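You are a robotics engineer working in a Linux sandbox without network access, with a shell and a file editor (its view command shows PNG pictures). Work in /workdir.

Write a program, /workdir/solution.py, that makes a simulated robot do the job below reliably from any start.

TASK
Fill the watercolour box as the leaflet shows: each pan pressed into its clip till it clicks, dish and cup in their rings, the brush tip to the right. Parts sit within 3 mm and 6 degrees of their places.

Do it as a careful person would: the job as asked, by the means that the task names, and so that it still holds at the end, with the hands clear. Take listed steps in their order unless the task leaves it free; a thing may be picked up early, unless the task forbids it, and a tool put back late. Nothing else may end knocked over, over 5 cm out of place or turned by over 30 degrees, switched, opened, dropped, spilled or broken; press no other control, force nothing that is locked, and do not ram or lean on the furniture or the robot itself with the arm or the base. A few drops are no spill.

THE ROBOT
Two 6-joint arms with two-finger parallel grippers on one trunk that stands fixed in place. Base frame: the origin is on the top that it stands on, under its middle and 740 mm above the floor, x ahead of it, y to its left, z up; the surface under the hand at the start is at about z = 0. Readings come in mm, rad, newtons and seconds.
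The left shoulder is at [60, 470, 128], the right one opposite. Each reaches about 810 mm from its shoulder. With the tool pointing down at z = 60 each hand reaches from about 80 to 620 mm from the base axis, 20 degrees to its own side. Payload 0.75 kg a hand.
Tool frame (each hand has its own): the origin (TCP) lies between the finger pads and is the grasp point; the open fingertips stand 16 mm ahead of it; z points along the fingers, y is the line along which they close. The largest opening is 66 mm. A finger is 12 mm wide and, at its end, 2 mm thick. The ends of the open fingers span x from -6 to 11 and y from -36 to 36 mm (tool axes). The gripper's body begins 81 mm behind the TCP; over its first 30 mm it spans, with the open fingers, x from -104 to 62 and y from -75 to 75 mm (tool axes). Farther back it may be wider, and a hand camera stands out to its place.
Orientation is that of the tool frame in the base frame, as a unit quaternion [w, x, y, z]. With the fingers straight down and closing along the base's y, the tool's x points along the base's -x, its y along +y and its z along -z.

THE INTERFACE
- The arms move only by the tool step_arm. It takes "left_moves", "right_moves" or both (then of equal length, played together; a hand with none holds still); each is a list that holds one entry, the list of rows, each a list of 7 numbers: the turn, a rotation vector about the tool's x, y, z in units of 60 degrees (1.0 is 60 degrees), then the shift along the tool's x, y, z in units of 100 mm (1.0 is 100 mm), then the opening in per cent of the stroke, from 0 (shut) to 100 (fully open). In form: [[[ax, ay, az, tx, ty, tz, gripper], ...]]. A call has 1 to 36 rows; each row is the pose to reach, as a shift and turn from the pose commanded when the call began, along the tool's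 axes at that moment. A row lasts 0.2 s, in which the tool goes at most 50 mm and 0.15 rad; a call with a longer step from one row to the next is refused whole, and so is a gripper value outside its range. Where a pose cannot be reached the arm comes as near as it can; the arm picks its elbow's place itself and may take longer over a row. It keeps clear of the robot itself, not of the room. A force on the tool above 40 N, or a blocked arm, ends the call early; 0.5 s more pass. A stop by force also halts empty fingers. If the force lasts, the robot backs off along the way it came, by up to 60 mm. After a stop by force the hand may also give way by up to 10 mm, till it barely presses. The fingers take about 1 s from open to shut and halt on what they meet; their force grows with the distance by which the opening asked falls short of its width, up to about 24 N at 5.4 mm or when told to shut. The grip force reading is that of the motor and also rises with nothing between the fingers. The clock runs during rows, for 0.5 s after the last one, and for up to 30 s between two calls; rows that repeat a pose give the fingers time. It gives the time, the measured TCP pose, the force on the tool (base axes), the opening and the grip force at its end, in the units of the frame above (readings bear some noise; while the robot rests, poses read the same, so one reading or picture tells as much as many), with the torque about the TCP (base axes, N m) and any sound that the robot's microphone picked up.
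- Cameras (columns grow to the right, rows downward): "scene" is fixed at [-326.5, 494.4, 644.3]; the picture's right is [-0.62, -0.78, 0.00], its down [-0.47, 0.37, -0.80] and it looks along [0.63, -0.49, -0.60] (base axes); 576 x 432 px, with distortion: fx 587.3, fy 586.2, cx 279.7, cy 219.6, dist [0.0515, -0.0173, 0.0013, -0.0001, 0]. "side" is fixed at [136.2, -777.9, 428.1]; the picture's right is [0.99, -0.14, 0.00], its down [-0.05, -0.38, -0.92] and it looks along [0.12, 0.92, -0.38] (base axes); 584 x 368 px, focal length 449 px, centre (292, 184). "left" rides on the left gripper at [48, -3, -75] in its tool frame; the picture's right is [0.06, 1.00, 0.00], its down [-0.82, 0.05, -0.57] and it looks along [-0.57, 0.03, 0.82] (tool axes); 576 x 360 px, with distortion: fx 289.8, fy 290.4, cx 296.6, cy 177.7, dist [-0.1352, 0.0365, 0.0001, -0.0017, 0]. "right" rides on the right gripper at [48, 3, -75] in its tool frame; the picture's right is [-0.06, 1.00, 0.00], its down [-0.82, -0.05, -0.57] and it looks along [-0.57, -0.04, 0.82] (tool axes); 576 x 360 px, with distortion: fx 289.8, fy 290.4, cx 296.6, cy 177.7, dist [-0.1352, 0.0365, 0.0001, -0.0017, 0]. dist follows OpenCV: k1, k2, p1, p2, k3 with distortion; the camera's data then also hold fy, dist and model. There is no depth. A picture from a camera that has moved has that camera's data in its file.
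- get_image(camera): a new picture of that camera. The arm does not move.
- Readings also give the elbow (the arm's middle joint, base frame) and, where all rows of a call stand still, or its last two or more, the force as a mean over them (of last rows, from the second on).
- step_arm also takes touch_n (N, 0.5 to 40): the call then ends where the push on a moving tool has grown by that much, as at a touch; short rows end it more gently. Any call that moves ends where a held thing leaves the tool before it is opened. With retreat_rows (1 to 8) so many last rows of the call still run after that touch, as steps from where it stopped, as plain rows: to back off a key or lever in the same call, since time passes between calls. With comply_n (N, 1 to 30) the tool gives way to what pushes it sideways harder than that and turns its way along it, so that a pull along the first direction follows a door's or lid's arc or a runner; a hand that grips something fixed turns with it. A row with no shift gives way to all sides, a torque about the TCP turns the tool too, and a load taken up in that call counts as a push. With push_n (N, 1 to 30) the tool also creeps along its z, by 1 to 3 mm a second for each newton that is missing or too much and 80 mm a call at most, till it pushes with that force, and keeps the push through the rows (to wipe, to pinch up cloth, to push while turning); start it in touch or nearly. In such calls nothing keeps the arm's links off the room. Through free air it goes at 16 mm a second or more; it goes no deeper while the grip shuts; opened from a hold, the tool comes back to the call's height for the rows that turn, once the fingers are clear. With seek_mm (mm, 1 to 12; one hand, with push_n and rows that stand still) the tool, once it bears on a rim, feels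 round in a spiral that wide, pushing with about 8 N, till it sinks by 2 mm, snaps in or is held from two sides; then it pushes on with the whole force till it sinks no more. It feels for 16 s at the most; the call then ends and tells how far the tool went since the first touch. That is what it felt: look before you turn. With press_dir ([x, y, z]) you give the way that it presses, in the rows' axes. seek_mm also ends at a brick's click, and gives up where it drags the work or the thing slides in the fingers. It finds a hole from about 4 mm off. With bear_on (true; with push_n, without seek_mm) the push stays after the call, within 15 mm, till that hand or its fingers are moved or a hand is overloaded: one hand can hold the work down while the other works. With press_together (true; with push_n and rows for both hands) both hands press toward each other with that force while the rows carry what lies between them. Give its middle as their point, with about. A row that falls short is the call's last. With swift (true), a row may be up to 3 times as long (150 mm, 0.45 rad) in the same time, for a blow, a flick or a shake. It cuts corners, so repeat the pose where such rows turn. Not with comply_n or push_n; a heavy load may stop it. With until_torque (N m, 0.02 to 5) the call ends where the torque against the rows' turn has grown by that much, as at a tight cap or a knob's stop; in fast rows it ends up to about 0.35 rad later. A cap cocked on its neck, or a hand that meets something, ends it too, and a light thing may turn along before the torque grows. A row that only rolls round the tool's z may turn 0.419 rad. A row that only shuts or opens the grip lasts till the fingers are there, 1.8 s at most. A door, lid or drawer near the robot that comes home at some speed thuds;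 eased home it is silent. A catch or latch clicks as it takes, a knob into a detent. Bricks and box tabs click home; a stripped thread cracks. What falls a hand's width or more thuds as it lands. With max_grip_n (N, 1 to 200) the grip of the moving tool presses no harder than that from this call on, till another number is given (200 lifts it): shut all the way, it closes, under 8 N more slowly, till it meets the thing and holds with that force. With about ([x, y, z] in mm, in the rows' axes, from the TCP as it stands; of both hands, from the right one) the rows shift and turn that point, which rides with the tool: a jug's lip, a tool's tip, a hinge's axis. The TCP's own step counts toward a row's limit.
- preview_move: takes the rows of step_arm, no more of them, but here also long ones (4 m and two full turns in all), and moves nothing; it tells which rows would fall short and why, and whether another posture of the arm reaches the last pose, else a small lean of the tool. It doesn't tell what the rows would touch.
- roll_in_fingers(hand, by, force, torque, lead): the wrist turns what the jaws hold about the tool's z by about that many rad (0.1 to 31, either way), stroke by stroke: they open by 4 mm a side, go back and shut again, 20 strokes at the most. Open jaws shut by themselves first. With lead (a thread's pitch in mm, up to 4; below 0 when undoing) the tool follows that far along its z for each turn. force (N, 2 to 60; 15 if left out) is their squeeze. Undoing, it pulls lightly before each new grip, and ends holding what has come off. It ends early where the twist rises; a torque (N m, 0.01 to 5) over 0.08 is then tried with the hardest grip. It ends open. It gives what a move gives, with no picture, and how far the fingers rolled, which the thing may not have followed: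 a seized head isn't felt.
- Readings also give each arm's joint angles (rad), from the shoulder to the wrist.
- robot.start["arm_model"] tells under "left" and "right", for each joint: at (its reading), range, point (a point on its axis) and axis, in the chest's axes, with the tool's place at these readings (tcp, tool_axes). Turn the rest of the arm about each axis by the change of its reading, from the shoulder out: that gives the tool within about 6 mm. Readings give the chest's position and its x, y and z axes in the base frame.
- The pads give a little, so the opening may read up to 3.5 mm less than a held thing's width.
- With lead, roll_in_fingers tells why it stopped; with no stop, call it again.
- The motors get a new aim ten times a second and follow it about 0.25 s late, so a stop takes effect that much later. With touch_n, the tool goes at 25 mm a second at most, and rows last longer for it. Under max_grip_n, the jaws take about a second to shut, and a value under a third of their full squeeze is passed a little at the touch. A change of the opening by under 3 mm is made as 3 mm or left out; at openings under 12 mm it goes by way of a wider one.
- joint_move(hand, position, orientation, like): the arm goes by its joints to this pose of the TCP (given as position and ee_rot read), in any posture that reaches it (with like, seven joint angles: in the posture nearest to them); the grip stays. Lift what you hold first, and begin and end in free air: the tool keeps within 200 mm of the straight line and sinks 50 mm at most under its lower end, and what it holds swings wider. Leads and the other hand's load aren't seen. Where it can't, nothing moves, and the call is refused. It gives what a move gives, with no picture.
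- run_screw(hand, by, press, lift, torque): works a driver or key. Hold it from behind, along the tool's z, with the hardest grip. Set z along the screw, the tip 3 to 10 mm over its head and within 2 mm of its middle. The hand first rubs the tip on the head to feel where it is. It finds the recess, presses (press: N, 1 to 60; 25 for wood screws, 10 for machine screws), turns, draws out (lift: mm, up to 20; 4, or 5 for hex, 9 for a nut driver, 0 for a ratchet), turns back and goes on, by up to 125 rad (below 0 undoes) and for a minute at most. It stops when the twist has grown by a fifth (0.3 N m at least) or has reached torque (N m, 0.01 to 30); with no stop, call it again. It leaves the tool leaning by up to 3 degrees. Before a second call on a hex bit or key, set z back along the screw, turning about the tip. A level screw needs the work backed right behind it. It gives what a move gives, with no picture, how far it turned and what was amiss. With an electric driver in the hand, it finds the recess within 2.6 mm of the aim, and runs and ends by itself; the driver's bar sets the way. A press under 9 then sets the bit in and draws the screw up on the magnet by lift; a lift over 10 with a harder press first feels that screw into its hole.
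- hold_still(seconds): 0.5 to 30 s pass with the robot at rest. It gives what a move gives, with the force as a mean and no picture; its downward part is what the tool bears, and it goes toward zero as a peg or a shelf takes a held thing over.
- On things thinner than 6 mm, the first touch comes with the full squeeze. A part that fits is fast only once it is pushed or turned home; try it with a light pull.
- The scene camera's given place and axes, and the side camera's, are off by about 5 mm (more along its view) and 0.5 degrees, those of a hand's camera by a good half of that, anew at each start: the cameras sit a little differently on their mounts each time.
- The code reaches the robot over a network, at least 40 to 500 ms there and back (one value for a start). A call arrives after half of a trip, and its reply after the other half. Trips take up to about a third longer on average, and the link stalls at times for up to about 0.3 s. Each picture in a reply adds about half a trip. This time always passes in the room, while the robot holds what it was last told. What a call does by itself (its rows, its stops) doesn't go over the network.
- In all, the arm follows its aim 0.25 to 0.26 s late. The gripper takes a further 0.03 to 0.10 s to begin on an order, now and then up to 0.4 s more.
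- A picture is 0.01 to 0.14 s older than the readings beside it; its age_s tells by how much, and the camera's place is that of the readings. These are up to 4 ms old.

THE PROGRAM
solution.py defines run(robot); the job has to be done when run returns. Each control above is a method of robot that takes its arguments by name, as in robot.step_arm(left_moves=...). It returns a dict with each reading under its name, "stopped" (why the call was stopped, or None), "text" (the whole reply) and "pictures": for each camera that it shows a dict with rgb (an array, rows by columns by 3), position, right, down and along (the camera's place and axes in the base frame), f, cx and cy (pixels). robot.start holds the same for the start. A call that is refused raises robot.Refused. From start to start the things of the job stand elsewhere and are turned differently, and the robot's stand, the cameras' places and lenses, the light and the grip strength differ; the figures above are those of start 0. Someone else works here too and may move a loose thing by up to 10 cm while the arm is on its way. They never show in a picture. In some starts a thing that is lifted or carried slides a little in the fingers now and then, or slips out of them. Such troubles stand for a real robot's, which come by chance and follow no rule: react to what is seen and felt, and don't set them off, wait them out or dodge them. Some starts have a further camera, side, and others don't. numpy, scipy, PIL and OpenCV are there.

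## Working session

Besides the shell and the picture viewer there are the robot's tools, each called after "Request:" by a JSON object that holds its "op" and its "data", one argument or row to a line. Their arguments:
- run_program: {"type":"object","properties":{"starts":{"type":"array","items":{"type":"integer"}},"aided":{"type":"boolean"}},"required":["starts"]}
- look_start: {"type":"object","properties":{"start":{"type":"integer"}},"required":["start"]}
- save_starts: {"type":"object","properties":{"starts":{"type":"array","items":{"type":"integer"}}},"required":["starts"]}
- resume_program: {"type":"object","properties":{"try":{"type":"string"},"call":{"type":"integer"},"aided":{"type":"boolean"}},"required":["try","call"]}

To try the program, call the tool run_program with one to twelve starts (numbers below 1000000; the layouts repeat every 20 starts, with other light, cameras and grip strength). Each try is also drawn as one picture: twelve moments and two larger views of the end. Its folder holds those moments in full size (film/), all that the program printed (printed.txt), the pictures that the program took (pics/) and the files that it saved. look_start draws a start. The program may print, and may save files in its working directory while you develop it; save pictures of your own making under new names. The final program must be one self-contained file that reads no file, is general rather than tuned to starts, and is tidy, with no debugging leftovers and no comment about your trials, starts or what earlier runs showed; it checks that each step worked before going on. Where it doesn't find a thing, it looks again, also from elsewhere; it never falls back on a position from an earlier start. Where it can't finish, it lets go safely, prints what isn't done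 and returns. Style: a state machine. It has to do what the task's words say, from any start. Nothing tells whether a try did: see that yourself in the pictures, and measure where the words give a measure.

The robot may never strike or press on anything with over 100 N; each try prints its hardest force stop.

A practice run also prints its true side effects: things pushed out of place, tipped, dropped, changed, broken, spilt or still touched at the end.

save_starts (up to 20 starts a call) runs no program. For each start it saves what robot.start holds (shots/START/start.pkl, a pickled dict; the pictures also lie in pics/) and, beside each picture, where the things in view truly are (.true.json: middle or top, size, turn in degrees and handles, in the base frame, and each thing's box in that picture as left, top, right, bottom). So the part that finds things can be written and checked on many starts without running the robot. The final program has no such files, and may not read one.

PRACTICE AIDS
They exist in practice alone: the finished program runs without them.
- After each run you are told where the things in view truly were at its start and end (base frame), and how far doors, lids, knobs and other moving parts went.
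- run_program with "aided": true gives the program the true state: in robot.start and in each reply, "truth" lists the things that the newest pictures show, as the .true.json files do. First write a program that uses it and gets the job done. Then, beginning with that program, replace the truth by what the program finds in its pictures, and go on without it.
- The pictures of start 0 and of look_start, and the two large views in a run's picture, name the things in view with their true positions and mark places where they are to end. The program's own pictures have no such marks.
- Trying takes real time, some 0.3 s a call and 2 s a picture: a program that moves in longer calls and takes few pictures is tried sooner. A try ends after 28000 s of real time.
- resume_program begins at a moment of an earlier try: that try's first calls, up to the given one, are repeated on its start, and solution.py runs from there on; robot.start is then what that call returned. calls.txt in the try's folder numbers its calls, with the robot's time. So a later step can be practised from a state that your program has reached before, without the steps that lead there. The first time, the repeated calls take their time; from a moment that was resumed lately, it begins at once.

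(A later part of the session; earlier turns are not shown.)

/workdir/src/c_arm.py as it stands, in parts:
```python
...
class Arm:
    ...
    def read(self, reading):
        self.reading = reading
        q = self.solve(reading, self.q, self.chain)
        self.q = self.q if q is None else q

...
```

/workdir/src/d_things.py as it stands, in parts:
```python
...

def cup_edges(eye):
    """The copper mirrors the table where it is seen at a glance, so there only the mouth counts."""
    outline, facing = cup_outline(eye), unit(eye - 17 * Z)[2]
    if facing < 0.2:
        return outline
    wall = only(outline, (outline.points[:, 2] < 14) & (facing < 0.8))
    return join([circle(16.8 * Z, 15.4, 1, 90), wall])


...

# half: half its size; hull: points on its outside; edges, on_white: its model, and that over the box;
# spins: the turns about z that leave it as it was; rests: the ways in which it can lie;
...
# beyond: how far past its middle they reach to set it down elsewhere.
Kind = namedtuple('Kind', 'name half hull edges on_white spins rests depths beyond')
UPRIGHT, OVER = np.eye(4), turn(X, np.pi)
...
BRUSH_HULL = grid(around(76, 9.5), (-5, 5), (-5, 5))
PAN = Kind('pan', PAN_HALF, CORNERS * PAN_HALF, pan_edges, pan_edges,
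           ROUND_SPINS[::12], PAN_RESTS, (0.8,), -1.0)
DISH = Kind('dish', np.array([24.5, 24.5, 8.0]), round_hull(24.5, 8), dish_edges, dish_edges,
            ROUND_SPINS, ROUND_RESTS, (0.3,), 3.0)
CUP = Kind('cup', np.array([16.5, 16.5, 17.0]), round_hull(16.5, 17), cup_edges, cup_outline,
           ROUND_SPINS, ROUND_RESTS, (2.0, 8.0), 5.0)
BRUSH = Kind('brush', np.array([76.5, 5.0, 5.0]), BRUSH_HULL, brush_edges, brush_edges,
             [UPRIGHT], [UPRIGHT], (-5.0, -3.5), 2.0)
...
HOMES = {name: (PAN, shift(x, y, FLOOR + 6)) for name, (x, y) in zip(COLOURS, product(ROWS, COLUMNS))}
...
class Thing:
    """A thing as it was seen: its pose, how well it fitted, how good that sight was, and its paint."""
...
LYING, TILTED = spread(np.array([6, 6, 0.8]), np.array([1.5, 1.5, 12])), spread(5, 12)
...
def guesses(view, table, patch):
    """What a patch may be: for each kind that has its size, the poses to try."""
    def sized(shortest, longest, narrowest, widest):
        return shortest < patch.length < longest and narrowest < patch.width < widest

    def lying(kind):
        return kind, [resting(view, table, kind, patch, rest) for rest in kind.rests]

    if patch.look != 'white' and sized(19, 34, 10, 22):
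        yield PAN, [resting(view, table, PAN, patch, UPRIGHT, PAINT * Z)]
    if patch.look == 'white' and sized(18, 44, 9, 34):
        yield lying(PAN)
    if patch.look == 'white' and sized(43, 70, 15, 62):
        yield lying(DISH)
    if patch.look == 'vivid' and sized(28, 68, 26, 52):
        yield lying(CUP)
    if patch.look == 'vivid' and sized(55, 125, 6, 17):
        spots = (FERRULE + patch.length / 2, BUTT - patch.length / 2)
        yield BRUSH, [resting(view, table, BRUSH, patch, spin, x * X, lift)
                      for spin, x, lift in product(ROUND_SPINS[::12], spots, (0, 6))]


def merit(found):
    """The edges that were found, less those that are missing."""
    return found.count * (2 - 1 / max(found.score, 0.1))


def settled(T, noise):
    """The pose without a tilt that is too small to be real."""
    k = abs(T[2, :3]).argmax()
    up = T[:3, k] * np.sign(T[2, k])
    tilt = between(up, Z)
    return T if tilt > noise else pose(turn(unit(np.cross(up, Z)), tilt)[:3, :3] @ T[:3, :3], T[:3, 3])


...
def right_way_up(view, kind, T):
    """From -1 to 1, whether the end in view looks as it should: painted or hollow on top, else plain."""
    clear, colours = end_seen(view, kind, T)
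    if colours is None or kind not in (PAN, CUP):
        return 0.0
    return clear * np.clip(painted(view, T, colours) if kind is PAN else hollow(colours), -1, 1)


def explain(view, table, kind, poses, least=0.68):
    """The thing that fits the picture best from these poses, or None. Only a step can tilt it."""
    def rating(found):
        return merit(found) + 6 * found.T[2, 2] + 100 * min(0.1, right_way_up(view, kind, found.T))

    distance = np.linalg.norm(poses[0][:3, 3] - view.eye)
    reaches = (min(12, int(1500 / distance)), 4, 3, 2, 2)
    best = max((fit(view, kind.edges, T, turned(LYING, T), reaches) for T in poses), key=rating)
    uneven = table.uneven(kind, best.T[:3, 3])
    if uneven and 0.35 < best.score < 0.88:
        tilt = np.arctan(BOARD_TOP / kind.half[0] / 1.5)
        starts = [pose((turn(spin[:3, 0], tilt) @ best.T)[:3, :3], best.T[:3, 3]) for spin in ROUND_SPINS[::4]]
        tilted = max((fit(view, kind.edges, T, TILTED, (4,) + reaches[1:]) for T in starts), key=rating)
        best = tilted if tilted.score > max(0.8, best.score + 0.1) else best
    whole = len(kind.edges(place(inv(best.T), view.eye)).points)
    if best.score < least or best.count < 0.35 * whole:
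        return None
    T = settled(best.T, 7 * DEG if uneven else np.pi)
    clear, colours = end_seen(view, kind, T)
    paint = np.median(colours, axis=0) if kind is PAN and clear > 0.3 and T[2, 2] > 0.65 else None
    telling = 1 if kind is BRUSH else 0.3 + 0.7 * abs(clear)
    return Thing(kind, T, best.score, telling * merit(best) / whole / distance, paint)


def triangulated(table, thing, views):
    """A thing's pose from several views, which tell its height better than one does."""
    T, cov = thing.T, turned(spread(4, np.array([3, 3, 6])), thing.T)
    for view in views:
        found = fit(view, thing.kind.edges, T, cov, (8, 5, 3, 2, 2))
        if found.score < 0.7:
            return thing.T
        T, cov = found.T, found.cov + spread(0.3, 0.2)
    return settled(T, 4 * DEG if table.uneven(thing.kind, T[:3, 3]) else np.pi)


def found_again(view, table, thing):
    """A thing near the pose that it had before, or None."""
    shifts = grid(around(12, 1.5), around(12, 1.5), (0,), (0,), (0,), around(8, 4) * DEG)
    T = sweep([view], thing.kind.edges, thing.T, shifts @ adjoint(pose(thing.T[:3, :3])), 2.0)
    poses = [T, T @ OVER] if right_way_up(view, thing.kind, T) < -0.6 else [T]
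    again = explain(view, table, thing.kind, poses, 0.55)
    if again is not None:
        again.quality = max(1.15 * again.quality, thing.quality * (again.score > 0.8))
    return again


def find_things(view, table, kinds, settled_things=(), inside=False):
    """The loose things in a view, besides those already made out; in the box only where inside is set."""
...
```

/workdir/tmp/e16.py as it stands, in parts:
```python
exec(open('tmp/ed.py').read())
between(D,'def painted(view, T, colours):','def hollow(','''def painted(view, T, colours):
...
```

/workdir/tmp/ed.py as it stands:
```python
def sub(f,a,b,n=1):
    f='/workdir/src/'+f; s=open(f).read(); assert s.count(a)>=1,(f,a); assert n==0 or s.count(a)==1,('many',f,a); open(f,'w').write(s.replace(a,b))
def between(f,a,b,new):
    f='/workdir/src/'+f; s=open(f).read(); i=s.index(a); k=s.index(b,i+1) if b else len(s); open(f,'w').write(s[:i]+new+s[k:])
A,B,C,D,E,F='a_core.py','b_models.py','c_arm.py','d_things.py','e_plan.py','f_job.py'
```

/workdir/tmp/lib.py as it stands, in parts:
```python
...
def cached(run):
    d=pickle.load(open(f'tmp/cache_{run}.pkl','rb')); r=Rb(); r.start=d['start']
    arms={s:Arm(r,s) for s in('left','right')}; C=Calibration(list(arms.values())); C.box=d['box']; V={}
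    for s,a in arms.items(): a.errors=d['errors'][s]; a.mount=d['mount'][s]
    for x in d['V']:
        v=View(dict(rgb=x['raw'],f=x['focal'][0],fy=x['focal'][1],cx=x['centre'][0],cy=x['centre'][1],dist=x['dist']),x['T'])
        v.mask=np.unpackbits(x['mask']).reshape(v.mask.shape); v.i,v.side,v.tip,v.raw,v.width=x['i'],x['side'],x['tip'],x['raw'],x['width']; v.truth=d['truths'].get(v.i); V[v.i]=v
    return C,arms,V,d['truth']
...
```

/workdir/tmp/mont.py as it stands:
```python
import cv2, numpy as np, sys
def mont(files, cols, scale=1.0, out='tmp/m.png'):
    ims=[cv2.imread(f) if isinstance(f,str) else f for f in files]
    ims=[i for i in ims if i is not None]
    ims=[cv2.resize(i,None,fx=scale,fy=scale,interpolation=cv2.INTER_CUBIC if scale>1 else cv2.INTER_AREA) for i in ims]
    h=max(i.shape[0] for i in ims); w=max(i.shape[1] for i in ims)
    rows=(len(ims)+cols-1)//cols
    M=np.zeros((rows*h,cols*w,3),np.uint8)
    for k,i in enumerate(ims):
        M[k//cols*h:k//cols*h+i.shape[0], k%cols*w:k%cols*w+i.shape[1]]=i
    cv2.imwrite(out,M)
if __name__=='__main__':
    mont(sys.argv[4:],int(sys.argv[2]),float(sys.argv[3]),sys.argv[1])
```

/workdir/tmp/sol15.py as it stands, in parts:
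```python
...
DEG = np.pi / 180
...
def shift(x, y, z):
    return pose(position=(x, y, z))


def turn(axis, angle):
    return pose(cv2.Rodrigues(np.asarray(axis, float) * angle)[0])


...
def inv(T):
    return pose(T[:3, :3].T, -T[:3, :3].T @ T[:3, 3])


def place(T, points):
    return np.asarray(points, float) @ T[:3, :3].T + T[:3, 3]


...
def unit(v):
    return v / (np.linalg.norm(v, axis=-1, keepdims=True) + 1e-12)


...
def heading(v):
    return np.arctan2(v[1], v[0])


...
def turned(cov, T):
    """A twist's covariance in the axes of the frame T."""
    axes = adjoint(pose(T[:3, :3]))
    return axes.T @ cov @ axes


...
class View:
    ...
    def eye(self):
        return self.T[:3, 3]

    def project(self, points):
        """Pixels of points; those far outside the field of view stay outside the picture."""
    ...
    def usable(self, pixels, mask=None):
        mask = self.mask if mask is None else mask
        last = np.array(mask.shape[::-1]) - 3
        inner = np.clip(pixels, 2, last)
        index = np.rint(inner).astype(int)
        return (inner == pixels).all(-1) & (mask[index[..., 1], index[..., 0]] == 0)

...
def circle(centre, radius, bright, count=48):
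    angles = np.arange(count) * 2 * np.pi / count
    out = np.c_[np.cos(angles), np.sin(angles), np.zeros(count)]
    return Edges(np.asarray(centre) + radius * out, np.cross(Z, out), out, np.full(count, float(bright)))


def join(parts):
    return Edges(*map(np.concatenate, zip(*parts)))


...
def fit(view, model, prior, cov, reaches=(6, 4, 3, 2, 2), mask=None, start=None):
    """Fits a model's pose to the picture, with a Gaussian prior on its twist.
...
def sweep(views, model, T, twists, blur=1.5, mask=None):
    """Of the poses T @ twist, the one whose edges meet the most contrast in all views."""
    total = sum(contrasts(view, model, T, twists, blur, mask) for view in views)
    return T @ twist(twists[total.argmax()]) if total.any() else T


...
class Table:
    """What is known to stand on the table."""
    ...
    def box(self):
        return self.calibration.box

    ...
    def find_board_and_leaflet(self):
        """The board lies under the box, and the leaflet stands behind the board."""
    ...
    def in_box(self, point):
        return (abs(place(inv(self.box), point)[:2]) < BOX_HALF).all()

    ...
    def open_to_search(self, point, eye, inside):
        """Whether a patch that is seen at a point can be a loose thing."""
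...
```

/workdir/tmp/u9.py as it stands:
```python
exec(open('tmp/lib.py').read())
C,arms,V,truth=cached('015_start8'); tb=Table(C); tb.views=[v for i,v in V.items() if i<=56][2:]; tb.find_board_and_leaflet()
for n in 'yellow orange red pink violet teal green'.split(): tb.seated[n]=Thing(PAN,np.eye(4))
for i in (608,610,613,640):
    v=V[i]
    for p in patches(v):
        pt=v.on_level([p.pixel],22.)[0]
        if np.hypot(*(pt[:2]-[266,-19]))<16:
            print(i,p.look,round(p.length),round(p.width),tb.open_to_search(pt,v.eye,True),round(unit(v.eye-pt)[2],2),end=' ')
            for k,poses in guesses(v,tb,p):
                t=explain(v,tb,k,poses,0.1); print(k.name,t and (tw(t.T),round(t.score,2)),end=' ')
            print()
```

```bash
cd /workdir && export OMP_NUM_THREADS=1 OPENBLAS_NUM_THREADS=1 && cat > tmp/e17.py <<'E'
exec(open('tmp/ed.py').read())
sub(D,'''def cup_edges(eye):
    """The copper mirrors the table where it is seen at a glance, so there only the mouth counts."""''','''def cup_edges(eye, lip=circle(16.8 * Z, 15.4, 1, 90)):
    """The copper mirrors the table where it is seen at a glance, so there only the lip counts."""''')
sub(D,'''    return join([circle(16.8 * Z, 15.4, 1, 90), wall])
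''','''    return join([lip, wall])


def cup_outer_edges(eye):
    return cup_edges(eye, circle(16.8 * Z, 16.4, 0, 90))
''')
sub(D,"# half: half its size; hull: points on its outside; edges, on_white: its model, and that over the box;","# half: half its size; hull: points on its outside; models, on_white: its edges, and those over the box;")
sub(D,"'name half hull edges on_white","'name half hull models on_white")
sub(D,"PAN_HALF, pan_edges, pan_edges","PAN_HALF, [pan_edges], pan_edges")
sub(D,"dish_edges, dish_edges,","[dish_edges], dish_edges,")
sub(D,"cup_edges, cup_outline,\n","[cup_edges, cup_outer_edges], cup_outline,\n")
sub(D,"brush_edges, brush_edges,","[brush_edges], brush_edges,")
sub(D,"sized(19, 34, 10, 22)","sized(17, 37, 7, 23)")
between(D,'def explain(','    T = settled(best.T','''def fit_kind(view, kind, T, cov, reaches):
    return max((fit(view, model, T, cov, reaches) for model in kind.models), key=merit)


def leaning(view, kind, T):
    """The poses in which a thing that seems to lie flat may lean on something instead."""
    heights, sight = place(T, kind.hull)[:, 2], unit(view.eye - T[:3, 3])
    top = shift(*T[:2, 3], heights.max())
    yaw = heading(T[:3, abs(T[2, :2]).argmin()])
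    for way, rise in product(np.arange(0, 360, 45) * DEG + yaw, (5.5, 15)):
        tilted = top @ turn(turn(Z, way)[:3, 0], np.arctan(rise / kind.half[0])) @ inv(top) @ T
        yield shift(*sight * (heights.min() - place(tilted, kind.hull)[:, 2].min()) / sight[2]) @ tilted


def explain(view, table, kind, poses, least=0.68):
    """The thing that fits the picture best from these poses, or None. Only a step can tilt it."""
    def rating(found):
        return merit(found) + 6 * found.T[2, 2] + 100 * min(0.1, right_way_up(view, kind, found.T))

    distance = np.linalg.norm(poses[0][:3, 3] - view.eye)
    reaches = (min(12, int(1500 / distance)), 4, 3, 2, 2)
    best = max((fit_kind(view, kind, T, turned(LYING, T), reaches) for T in poses), key=rating)
    uneven = table.uneven(kind, best.T[:3, 3])
    if uneven and 0.3 < best.score < 0.88:
        tilted = max((fit_kind(view, kind, T, TILTED, (5,) + reaches[1:]) for T in leaning(view, kind, best.T)),
                     key=rating)
        best = tilted if tilted.score > max(0.8, best.score + 0.1) else best
    whole = len(kind.models[0](place(inv(best.T), view.eye)).points)
    if best.score < least or best.count < 0.35 * whole:
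        return None
''')
sub(D,"found = fit(view, thing.kind.edges, T, cov, (8, 5, 3, 2, 2))","found = fit_kind(view, thing.kind, T, cov, (8, 5, 3, 2, 2))")
sub(D,"T = sweep([view], thing.kind.edges, thing.T","T = sweep([view], thing.kind.models[0], thing.T")
E
python3 tmp/e17.py; grep -n "kind.edges" src/*.py; python3 tmp/u9.py
cat > tmp/u10.py <<'E'
# phantoms in the box, and at_home on things that are there or not
exec(open('tmp/lib.py').read())
NAMES={'pan':'paint pan','dish':'porcelain mixing dish','cup':'copper water cup','brush':'pocket brush'}
for run in sys.argv[1:]:
    C,arms,V,truth=cached(run); tb=Table(C); tb.views=[v for i,v in V.items() if i<=56][2:]; tb.find_board_and_leaflet()
    t0=[t for t in truth if 'paint box' in t['name']][0]; W=C.box@inv(shift(*t0['centre'][:2],0)@turn(Z,(t0['yaw']+90)*DEG))
    seatedat={}; L=open(f'runs/{run}/dbg.txt').read().split('\n')
    for l in L:
        if '   home ' in l: seatedat[l.split('home ')[1].split()[0]]=seatedat.get(l.split('home ')[1].split()[0],int(l[1:].split()[0]))
    tb.has_room_for=lambda t: tb.in_box(t.middle); n=0; t1=time.time()
    for i,v in V.items():
        if v.width<44 or not v.truth or i>420 or not v.usable(v.project(C.box[:3,3]+[0,0,20])) or (i>56 and v.width<60 and i%3): continue
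        tb.seated={k:Thing(HOMES[k][0],np.eye(4)) for k,j in seatedat.items() if j<=i}; n+=1
        o=tb.open_to_search; tb.open_to_search=lambda p,e,s: tb.in_box(p) and Table.open_to_search(tb,p,e,s)
        for f in find_things(v,tb,[PAN,DISH,CUP,BRUSH],inside=True):
            d=min([np.hypot(*(place(W,t['centre'])-f.middle)[:2]) for t in v.truth if t['name']==NAMES[f.kind.name]],default=99)
            home=min((np.hypot(*(place(C.box,h[:3,3])-f.middle)[:2]),k) for k,(_,h) in HOMES.items())
            if d>6 and not (home[0]<9 and home[1] in tb.seated): print(run[4:],i,f.kind.name,place(inv(C.box),f.middle).round(),'tilt',round(between(f.T[:3,2],Z)/DEG),round(f.score,2),f.paint,'home',round(home[0]),home[1],'dist',int(np.linalg.norm(v.eye-f.middle)))
    print(run,n,'views',round(time.time()-t1),'s',flush=True)
E
(python3 tmp/u10.py 015_start1 015_start5 015_start8 > tmp/c1.txt 2>&1 &); timeout 550 python3 tmp/u10.py 015_start13 015_start17 015_start3; sleep 5; cat tmp/c1.txt
```

```text
608 vivid 27 12 True 0.99 pan (array([266.33, -18.73,  27.02, -30.2 , -39.08,  99.23]), np.float64(0.99)) 
608 hole 29 14 True 0.99 pan (array([266.33, -18.73,  27.02, -30.2 , -39.09,  99.22]), np.float64(0.99)) 
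610 vivid 36 6 False 0.59 
613 vivid 31 10 True 0.9 pan None 
613 hole 5 5 True 0.94 
640 vivid 27 13 True 0.97 pan (array([266.31, -19.16,  26.46, -29.88, -39.1 ,  99.14]), np.float64(0.97)) 
640 hole 30 16 True 0.97 pan (array([266.31, -19.15,  26.44, -29.85, -39.14,  99.12]), np.float64(0.97)) 
start13 5 pan [-16. -27.  28.] tilt 146 0.88 None home 7 black dist 334
start13 5 pan [-15.   0.  26.] tilt 153 0.95 None home 5 brown dist 351
start13 5 pan [38. -2. 28.] tilt 140 0.82 None home 9 pink dist 364
start13 5 pan [-15.  20.  25.] tilt 171 0.86 None home 10 green dist 362
start13 5 pan [ 34. -30.  34.] tilt 137 0.84 None home 13 violet dist 345
start13 5 pan [-18.  39.  35.] tilt 48 0.99 None home 11 green dist 365
start13 9 pan [-11. -35.  32.] tilt 122 0.85 None home 13 black dist 186
start13 9 pan [ 43. -26.  18.] tilt 180 0.86 None home 4 violet dist 207
start13 11 dish [ 43. -72.  23.] tilt 167 0.83 None home 1 dish dist 180
start13 11 pan [ 46. -27.  33.] tilt 163 0.88 None home 5 violet dist 179
start13 11 pan [45. -4. 29.] tilt 140 0.88 None home 8 pink dist 192
start13 11 pan [45. 52. 26.] tilt 136 0.94 None home 4 orange dist 224
start13 11 pan [45. 24. 22.] tilt 180 0.86 None home 6 red dist 210
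start13 14 pan [-15. -22.  26.] tilt 153 0.91 None home 3 black dist 176
start13 14 pan [-14.   2.  26.] tilt 180 0.88 None home 3 brown dist 181
start13 14 pan [-15.  27.  26.] tilt 160 0.84 None home 4 green dist 190
start13 14 pan [ 36. -24.  26.] tilt 180 0.72 None home 9 violet dist 196
start13 14 pan [-12.  49.  26.] tilt 180 0.72 None home 7 teal dist 201
start13 14 pan [31. -6. 38.] tilt 76 0.91 None home 16 pink dist 187
start13 16 dish [ 41. -72.  23.] tilt 167 0.83 None home 1 dish dist 213
start13 16 pan [-12. -23.  30.] tilt 161 0.96 None home 1 black dist 206
start13 16 pan [41.  1. 32.] tilt 146 0.92 None home 5 pink dist 212
start13 16 pan [-11.   3.  26.] tilt 180 0.92 None home 2 brown dist 216
start13 16 pan [ 43. -24.  28.] tilt 168 0.89 None home 3 violet dist 211
start13 16 pan [42. 28. 26.] tilt 170 0.83 None home 3 red dist 227
start13 16 pan [41. 48. 27.] tilt 180 0.84 None home 8 orange dist 235
start13 18 dish [ 40. -72.  28.] tilt 160 0.84 None home 2 dish dist 165
start13 18 pan [-11. -23.  22.] tilt 180 0.93 None home 1 black dist 165
start13 18 pan [-12.   3.  26.] tilt 180 0.82 None home 1 brown dist 165
start13 18 pan [44.  4. 18.] tilt 170 0.89 None home 0 pink dist 178
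start13 18 pan [ 39. -27.  46.] tilt 92 0.85 None home 7 violet dist 144
start13 20 pan [-11.   3.  26.] tilt 180 0.89 None home 2 brown dist 142
start13 20 pan [44.  2. 27.] tilt 167 0.91 None home 2 pink dist 140
start13 20 pan [-11.  29.  26.] tilt 180 0.86 None home 2 green dist 146
start13 20 pan [43. 29. 26.] tilt 180 0.84 None home 1 red dist 145
start13 20 pan [ 43. -20.  26.] tilt 180 0.89 None home 2 violet dist 141
start13 20 pan [-11.  48.  26.] tilt 180 0.89 None home 8 teal dist 151
start13 20 pan [-10. -20.  26.] tilt 180 0.71 None home 3 black dist 142
start13 26 pan [-14. -32.  28.] tilt 137 0.91 None home 10 black dist 308
start13 26 pan [-14.  22.  27.] tilt 166 0.93 None home 8 green dist 342
start13 26 pan [-14.  -9.  33.] tilt 121 0.86 None home 13 brown dist 317
start13 26 pan [40. -6. 30.] tilt 120 0.92 None home 11 pink dist 330
start13 26 pan [ 41. -31.  27.] tilt 171 0.88 None home 9 violet dist 319
start13 31 pan [-16.  87.  26.] tilt 180 0.88 None home 6 blue dist 303
start13 31 pan [-14.  37.  26.] tilt 180 0.9 None home 7 green dist 325
start13 31 pan [-16.  62.  26.] tilt 180 0.88 None home 7 teal dist 313
start13 31 pan [-15.  -8.  34.] tilt 143 0.89 None home 12 brown dist 341
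start13 31 pan [-14.  11.  26.] tilt 180 0.87 None home 8 brown dist 338
start13 31 pan [40. 12. 27.] tilt 165 0.85 None home 9 pink dist 349
start13 31 pan [38. 90. 34.] tilt 158 0.81 None home 11 yellow dist 308
start13 35 pan [40. 88. 25.] tilt 180 0.88 None home 7 yellow dist 169
start13 35 pan [40. 64. 25.] tilt 180 0.79 None home 9 orange dist 179
start13 35 pan [-12.  88.  25.] tilt 180 0.81 None home 6 blue dist 165
start13 35 pan [-9. 43. 31.] tilt 75 0.83 None home 13 teal dist 181
start13 35 pan [-11.  16.  26.] tilt 180 0.72 None home 12 brown dist 202
start13 35 pan [-9. 64. 30.] tilt 72 0.86 None home 9 teal dist 170
start13 37 pan [47. 35. 26.] tilt 180 0.92 None home 6 red dist 183
start13 37 pan [46. 58. 25.] tilt 180 0.89 None home 2 orange dist 178
start13 37 pan [-11.  82.  22.] tilt 162 0.88 None home 1 blue dist 195
start13 37 pan [45. 10. 25.] tilt 180 0.81 None home 6 pink dist 192
start13 37 pan [-8. 10. 26.] tilt 180 0.77 None home 8 brown dist 204
start13 37 pan [-6. 58. 26.] tilt 180 0.69 None home 6 teal dist 191
start13 37 pan [46. 82. 35.] tilt 90 0.88 None home 2 yellow dist 166
start13 37 pan [ 48. -14.  30.] tilt 70 0.93 None home 9 violet dist 199
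start13 37 pan [-2. 35. 38.] tilt 71 0.85 None home 11 green dist 183
start13 40 pan [-14.  56.  19.] tilt 159 0.97 None home 2 teal dist 178
start13 40 pan [-16.  31.  25.] tilt 180 0.87 None home 4 green dist 172
start13 40 pan [-16. -16.  25.] tilt 180 0.86 None home 7 black dist 183
start13 40 pan [-15.   9.  26.] tilt 180 0.83 None home 6 brown dist 175
start13 40 pan [37. 56. 31.] tilt 110 0.84 None home 7 orange dist 187
start13 40 pan [-15.  81.  26.] tilt 180 0.8 None home 3 blue dist 173
start13 40 pan [36. 32. 31.] tilt 149 0.8 None home 9 red dist 187
start13 40 pan [37. 81. 26.] tilt 180 0.75 None home 7 yellow dist 194
start13 42 pan [-11.  32.  26.] tilt 180 0.97 None home 2 green dist 206
start13 42 pan [-11.  56.  26.] tilt 180 0.96 None home 1 teal dist 204
start13 42 pan [41. 81. 25.] tilt 169 0.96 None home 3 yellow dist 210
start13 42 pan [43. 56. 21.] tilt 167 0.95 None home 1 orange dist 213
start13 42 pan [41.  9. 26.] tilt 180 0.93 None home 6 pink dist 214
start13 42 pan [39. 35. 35.] tilt 158 0.93 None home 7 red dist 200
start13 42 pan [-11.  81.  26.] tilt 180 0.85 None home 1 blue dist 205
start13 42 pan [ 41. -16.  26.] tilt 180 0.86 None home 7 violet dist 221
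start13 42 pan [-12.   9.  26.] tilt 180 0.82 None home 5 brown dist 210
start13 42 pan [-11. -11.  29.] tilt 90 0.9 None home 11 black dist 212
start13 44 pan [-11.  31.  25.] tilt 180 0.97 None home 2 green dist 157
start13 44 pan [-11.  57.  21.] tilt 166 0.91 None home 1 teal dist 162
start13 44 pan [41. 31. 24.] tilt 180 0.85 None home 4 red dist 162
start13 44 pan [-10.  81.  26.] tilt 180 0.9 None home 2 blue dist 161
start13 44 pan [43. 55. 26.] tilt 180 0.89 None home 2 orange dist 162
start13 44 pan [43. 85. 24.] tilt 144 0.87 None home 3 yellow dist 169
start13 44 pan [38.  9. 35.] tilt 90 0.78 None home 8 pink dist 153
start13 44 pan [-9.  8. 29.] tilt 90 0.72 None home 5 brown dist 155
start13 46 pan [43. 30. 26.] tilt 180 0.95 None home 1 red dist 142
start13 46 pan [-11.   4.  17.] tilt 168 0.93 None home 1 brown dist 149
start13 46 pan [-10.  53.  28.] tilt 168 0.94 None home 4 teal dist 146
start13 46 pan [42. 53. 28.] tilt 168 0.93 None home 3 orange dist 146
start13 46 pan [-11.  30.  26.] tilt 180 0.84 None home 1 green dist 143
start13 46 pan [43.  4. 26.] tilt 180 0.84 None home 1 pink dist 140
start13 46 pan [ -8. -19.  26.] tilt 180 0.79 None home 5 black dist 142
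start13 46 pan [43. 74. 27.] tilt 137 0.82 None home 8 yellow dist 155
start13 46 pan [ 42. -20.  39.] tilt 76 0.89 None home 3 violet dist 129
start13 114 pan [ -8. -18.  26.] tilt 180 0.79 None home 6 black dist 130
start13 114 pan [65.  5. 29.] tilt 90 0.78 None home 21 pink dist 112
start13 114 pan [44.  7. 35.] tilt 90 0.74 None home 3 pink dist 104
start13 315 pan [-11.   6.  35.] tilt 90 0.73 None home 2 brown dist 101
start13 315 pan [12. 70. 37.] tilt 82 0.9 None home 27 blue dist 111
start13 377 pan [ -6. -78.  35.] tilt 74 0.83 None home 13 cup dist 125
start13 418 pan [-33.  66.  31.] tilt 90 0.69 None home 24 teal dist 214
015_start13 23 views 301 s
start1 5 pan [-16. -28.  29.] tilt 148 0.96 None home 7 black dist 331
start1 5 pan [-16.  19.  27.] tilt 170 0.88 None home 12 green dist 357
start1 5 pan [-19.  37.  38.] tilt 48 0.99 None home 10 green dist 359
start1 5 pan [-17.  -5.  31.] tilt 139 0.84 None home 11 brown dist 340
start1 9 pan [-11. -31.  27.] tilt 169 0.91 None home 9 black dist 189
start1 9 pan [ 42. -35.  32.] tilt 122 0.8 None home 13 violet dist 188
start1 11 pan [ 45. -25.  28.] tilt 169 0.92 None home 3 violet dist 185
start1 11 pan [46. 28. 24.] tilt 151 0.94 None home 3 red dist 211
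start1 11 pan [46.  3. 23.] tilt 162 0.89 None home 2 pink dist 200
start1 11 dish [ 44. -73.  24.] tilt 180 0.78 None home 2 dish dist 179
start1 11 pan [ -9. -23.  26.] tilt 164 0.81 None home 4 black dist 200
start1 11 pan [46. 47. 25.] tilt 137 0.84 None home 9 orange dist 221
start1 11 pan [-7.  0. 30.] tilt 146 0.83 None home 6 brown dist 205
start1 14 pan [-15.   2.  26.] tilt 180 0.98 None home 3 brown dist 181
start1 14 pan [-14. -23.  20.] tilt 168 0.95 None home 2 black dist 181
start1 14 pan [-15.  27.  26.] tilt 180 0.76 None home 4 green dist 190
start1 14 pan [-13.  49.  26.] tilt 180 0.73 None home 7 teal dist 200
start1 14 pan [ 35. -24.  26.] tilt 180 0.69 None home 9 violet dist 196
start1 16 dish [ 41. -72.  19.] tilt 165 0.9 None home 1 dish dist 217
start1 16 pan [-12. -23.  29.] tilt 158 0.97 None home 1 black dist 207
start1 16 pan [41.  1. 31.] tilt 146 0.95 None home 4 pink dist 215
start1 16 pan [-11.   2.  26.] tilt 180 0.92 None home 2 brown dist 217
start1 16 pan [ 42. -24.  26.] tilt 180 0.88 None home 3 violet dist 214
start1 16 pan [42. 28. 25.] tilt 167 0.84 None home 2 red dist 230
start1 16 pan [42. 49. 24.] tilt 180 0.86 None home 7 orange dist 239
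start1 18 pan [ 43. -22.  19.] tilt 180 0.91 None home 1 violet dist 171
start1 18 pan [-11. -23.  26.] tilt 180 0.85 None home 2 black dist 160
start1 18 dish [ 42. -72.  24.] tilt 180 0.73 None home 1 dish dist 168
start1 18 pan [42.  3. 26.] tilt 180 0.69 None home 2 pink dist 169
start1 18 pan [-11.  -1.  29.] tilt 90 0.74 None home 5 brown dist 160
start1 20 pan [ 43. -20.  26.] tilt 180 0.95 None home 3 violet dist 141
start1 20 pan [43. 29. 18.] tilt 180 0.9 None home 1 red dist 153
start1 20 pan [-11.  29.  26.] tilt 180 0.87 None home 1 green dist 146
start1 20 pan [-10. -20.  26.] tilt 180 0.91 None home 3 black dist 142
start1 20 pan [43.  3. 26.] tilt 180 0.83 None home 2 pink dist 141
start1 20 pan [-9. 45. 29.] tilt 90 0.72 None home 11 teal dist 147
start1 20 pan [-7.  1. 35.] tilt 90 0.85 None home 6 brown dist 132
start1 26 pan [-14. -30.  26.] tilt 180 0.91 None home 8 black dist 309
start1 26 pan [-14.  20.  29.] tilt 166 0.92 None home 11 green dist 335
start1 26 pan [-14. -10.  35.] tilt 123 0.9 None home 12 black dist 313
start1 31 pan [41. 85. 25.] tilt 171 0.96 None home 4 yellow dist 310
start1 31 pan [-14.  14.  30.] tilt 160 0.9 None home 10 brown dist 326
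start1 31 pan [39. 37. 30.] tilt 149 0.86 None home 8 red dist 325
start1 31 pan [-13.  36.  26.] tilt 180 0.88 None home 7 green dist 318
start1 31 pan [40. 61. 28.] tilt 156 0.82 None home 6 orange dist 316
start1 31 pan [-12.  87.  26.] tilt 180 0.84 None home 5 blue dist 297
start1 31 pan [-13.  62.  26.] tilt 180 0.82 None home 6 teal dist 307
start1 31 pan [-14. -12.  29.] tilt 151 0.89 None home 10 black dist 341
start1 35 pan [-12.  36.  21.] tilt 147 0.96 None home 6 green dist 194
start1 35 pan [-11.  86.  23.] tilt 180 0.9 None home 5 blue dist 169
start1 35 pan [41. 61. 23.] tilt 180 0.82 None home 6 orange dist 184
start1 35 pan [-12.  63.  26.] tilt 146 0.85 None home 7 teal dist 175
start1 35 pan [40. 88. 25.] tilt 180 0.78 None home 7 yellow dist 170
start1 37 pan [48. 38. 36.] tilt 169 0.93 None home 9 red dist 174
start1 37 pan [-9. 82. 28.] tilt 155 0.95 None home 3 blue dist 189
start1 37 pan [ 44. -18.  21.] tilt 180 0.91 None home 4 violet dist 209
start1 37 pan [45. 53. 24.] tilt 137 0.85 None home 3 orange dist 182
start1 37 pan [-8. 58. 28.] tilt 151 0.87 None home 4 teal dist 191
start1 37 pan [-10.  32.  23.] tilt 163 0.85 None home 3 green dist 201
start1 37 pan [-10.   6.  21.] tilt 159 0.85 None home 3 brown dist 211
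start1 37 pan [45. 10. 25.] tilt 180 0.82 None home 6 pink dist 193
start1 37 pan [44. 82. 26.] tilt 180 0.88 None home 0 yellow dist 177
start1 40 pan [-13.  56.  19.] tilt 154 0.88 None home 1 teal dist 180
start1 40 pan [-18.  35.  43.] tilt 94 0.91 None home 8 green dist 156
start1 40 pan [38. 80. 32.] tilt 135 0.83 None home 6 yellow dist 191
start1 40 pan [-14. -16.  26.] tilt 180 0.8 None home 6 black dist 186
start1 40 pan [-16.  77.  39.] tilt 92 0.87 None home 7 blue dist 160
start1 40 pan [37. 32. 26.] tilt 180 0.74 None home 7 red dist 195
start1 40 pan [35. 56. 26.] tilt 180 0.72 None home 9 orange dist 193
start1 40 pan [37.  6. 26.] tilt 180 0.72 None home 7 pink dist 199
start1 40 pan [-17.  12.  40.] tilt 84 0.85 None home 9 brown dist 163
start1 42 pan [-11.  56.  26.] tilt 180 0.98 None home 1 teal dist 205
start1 42 pan [-11.  31.  26.] tilt 180 0.96 None home 1 green dist 207
start1 42 pan [-11.  81.  24.] tilt 163 0.94 None home 1 blue dist 208
start1 42 pan [43. 30. 20.] tilt 169 0.97 None home 1 red dist 216
start1 42 pan [42. 81. 26.] tilt 180 0.94 None home 3 yellow dist 210
start1 42 pan [-9. 11. 35.] tilt 180 0.9 None home 8 brown dist 201
start1 42 pan [39. 10. 31.] tilt 164 0.91 None home 7 pink dist 209
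start1 42 pan [43. 56. 19.] tilt 165 0.88 None home 1 orange dist 215
start1 42 pan [ 40. -15.  29.] tilt 158 0.89 None home 8 violet dist 218
start1 42 pan [-11. -11.  29.] tilt 90 0.91 None home 11 black dist 213
start1 44 pan [-11.   5.  19.] tilt 168 0.99 None home 1 brown dist 167
start1 44 pan [-11.  31.  20.] tilt 180 0.97 None home 1 green dist 162
start1 44 pan [44. 30. 16.] tilt 166 0.95 None home 0 red dist 172
start1 44 pan [-11.  80.  31.] tilt 167 0.93 None home 3 blue dist 156
start1 44 pan [-12.  56.  26.] tilt 180 0.91 None home 0 teal dist 157
start1 44 pan [43. 85. 20.] tilt 132 0.96 None home 4 yellow dist 172
start1 44 pan [38. 10. 35.] tilt 90 0.8 None home 8 pink dist 154
start1 44 pan [42. 55. 26.] tilt 180 0.79 None home 2 orange dist 162
start1 46 pan [-11.   5.  25.] tilt 168 0.96 None home 1 brown dist 142
start1 46 pan [44.  5. 19.] tilt 168 0.96 None home 1 pink dist 148
start1 46 pan [-11.  30.  26.] tilt 180 0.94 None home 1 green dist 144
start1 46 pan [42. 53. 28.] tilt 170 0.94 None home 3 orange dist 147
start1 46 pan [-10.  53.  28.] tilt 169 0.92 None home 4 teal dist 147
start1 46 pan [43. 29. 26.] tilt 180 0.84 None home 1 red dist 143
start1 46 pan [ 40. -17.  47.] tilt 76 0.92 None home 6 violet dist 121
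start1 46 pan [ -7. -17.  35.] tilt 90 0.69 None home 7 black dist 134
start1 255 pan [-10.  -5.  35.] tilt 93 0.81 None home 9 brown dist 105
start1 255 pan [-13.  13.  35.] tilt 90 0.85 None home 9 brown dist 103
015_start1 21 views 279 s
start5 5 dish [ 36. -77.  29.] tilt 157 0.85 None home 8 dish dist 328
start5 5 pan [-17.  -6.  33.] tilt 144 0.91 None home 11 brown dist 336
start5 5 pan [-16.  23.  28.] tilt 149 0.83 None home 8 green dist 356
start5 5 pan [-19. -30.  33.] tilt 131 0.83 None home 11 black dist 323
start5 5 pan [37. -3. 26.] tilt 180 0.68 None home 10 pink dist 362
start5 9 pan [-11. -31.  28.] tilt 121 0.89 None home 9 black dist 192
start5 9 pan [ 43. -27.  19.] tilt 172 0.83 None home 5 violet dist 206
start5 11 dish [ 42. -72.  23.] tilt 158 0.87 None home 1 dish dist 181
start5 11 pan [45. -6. 32.] tilt 180 0.95 None home 10 pink dist 189
start5 11 pan [ 45. -27.  35.] tilt 155 0.91 None home 5 violet dist 178
start5 11 pan [45. 24. 26.] tilt 180 0.82 None home 6 red dist 208
start5 11 pan [-10.   2.  25.] tilt 164 0.86 None home 3 brown dist 211
start5 11 pan [46. 41. 36.] tilt 122 0.91 None home 11 red dist 210
start5 14 pan [-15.   2.  26.] tilt 180 0.9 None home 3 brown dist 181
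start5 14 pan [-14. -22.  26.] tilt 180 0.85 None home 2 black dist 175
start5 14 pan [-15.  28.  24.] tilt 162 0.85 None home 3 green dist 191
start5 14 pan [-14.  49.  25.] tilt 180 0.83 None home 8 teal dist 200
start5 14 pan [-17.  72.  30.] tilt 171 0.82 None home 11 blue dist 208
start5 14 pan [ 35. -24.  26.] tilt 180 0.69 None home 9 violet dist 195
start5 14 pan [30. -6. 40.] tilt 77 0.89 None home 17 pink dist 184
start5 16 dish [ 40. -72.  19.] tilt 173 0.86 None home 3 dish dist 216
start5 16 pan [41.  3. 26.] tilt 180 0.94 None home 4 pink dist 218
start5 16 pan [-11. -22.  26.] tilt 180 0.9 None home 1 black dist 210
start5 16 pan [-13.   0.  33.] tilt 168 1.0 None home 4 brown dist 209
start5 16 pan [41. 28. 26.] tilt 180 0.85 None home 4 red dist 228
start5 16 pan [ 41. -23.  26.] tilt 180 0.86 None home 3 violet dist 213
start5 16 pan [-3. 23. 37.] tilt 88 0.97 None home 11 green dist 212
start5 18 dish [ 39. -72.  29.] tilt 162 0.81 None home 3 dish dist 163
start5 18 pan [-12. -22.  26.] tilt 180 0.86 None home 0 black dist 159
start5 18 pan [-12.   2.  28.] tilt 167 0.97 None home 2 brown dist 161
start5 18 pan [42.  3. 22.] tilt 168 0.88 None home 2 pink dist 172
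start5 18 pan [ 42. -23.  26.] tilt 180 0.74 None home 3 violet dist 164
start5 20 pan [-11.   3.  26.] tilt 180 0.94 None home 1 brown dist 142
start5 20 pan [43.  3. 26.] tilt 180 0.9 None home 2 pink dist 141
start5 20 pan [ 43. -20.  26.] tilt 180 0.89 None home 3 violet dist 141
start5 20 pan [-11.  29.  26.] tilt 180 0.76 None home 1 green dist 145
start5 20 pan [-11.  48.  26.] tilt 180 0.84 None home 8 teal dist 150
start5 20 pan [42. 29. 26.] tilt 180 0.71 None home 3 red dist 144
start5 20 pan [41. 44. 29.] tilt 90 0.73 None home 12 orange dist 145
start5 20 pan [ -8. -20.  46.] tilt 79 0.83 None home 5 black dist 122
start5 26 pan [-15.  17.  32.] tilt 165 0.93 None home 13 green dist 336
start5 26 pan [-15. -12.  38.] tilt 122 0.89 None home 10 black dist 313
start5 26 pan [-15. -34.  35.] tilt 126 0.87 None home 13 black dist 303
start5 40 pan [-14.  81.  26.] tilt 180 0.76 None home 3 blue dist 174
start5 44 pan [-11.  31.  21.] tilt 180 0.95 None home 1 green dist 161
start5 44 pan [-11.  80.  29.] tilt 173 0.95 None home 2 blue dist 158
start5 44 pan [42. 81. 26.] tilt 180 0.89 None home 2 yellow dist 166
start5 46 pan [42. 52. 30.] tilt 167 0.95 None home 4 orange dist 142
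start5 46 pan [-9. 53. 29.] tilt 171 0.92 None home 4 teal dist 144
start5 46 pan [42. 76. 23.] tilt 180 0.88 None home 6 yellow dist 158
start5 46 pan [-10.  29.  27.] tilt 161 0.82 None home 3 green dist 140
start5 46 pan [43. 29. 26.] tilt 180 0.89 None home 1 red dist 141
start5 46 pan [-9. 73. 29.] tilt 139 0.81 None home 9 blue dist 153
015_start5 22 views 148 s
```

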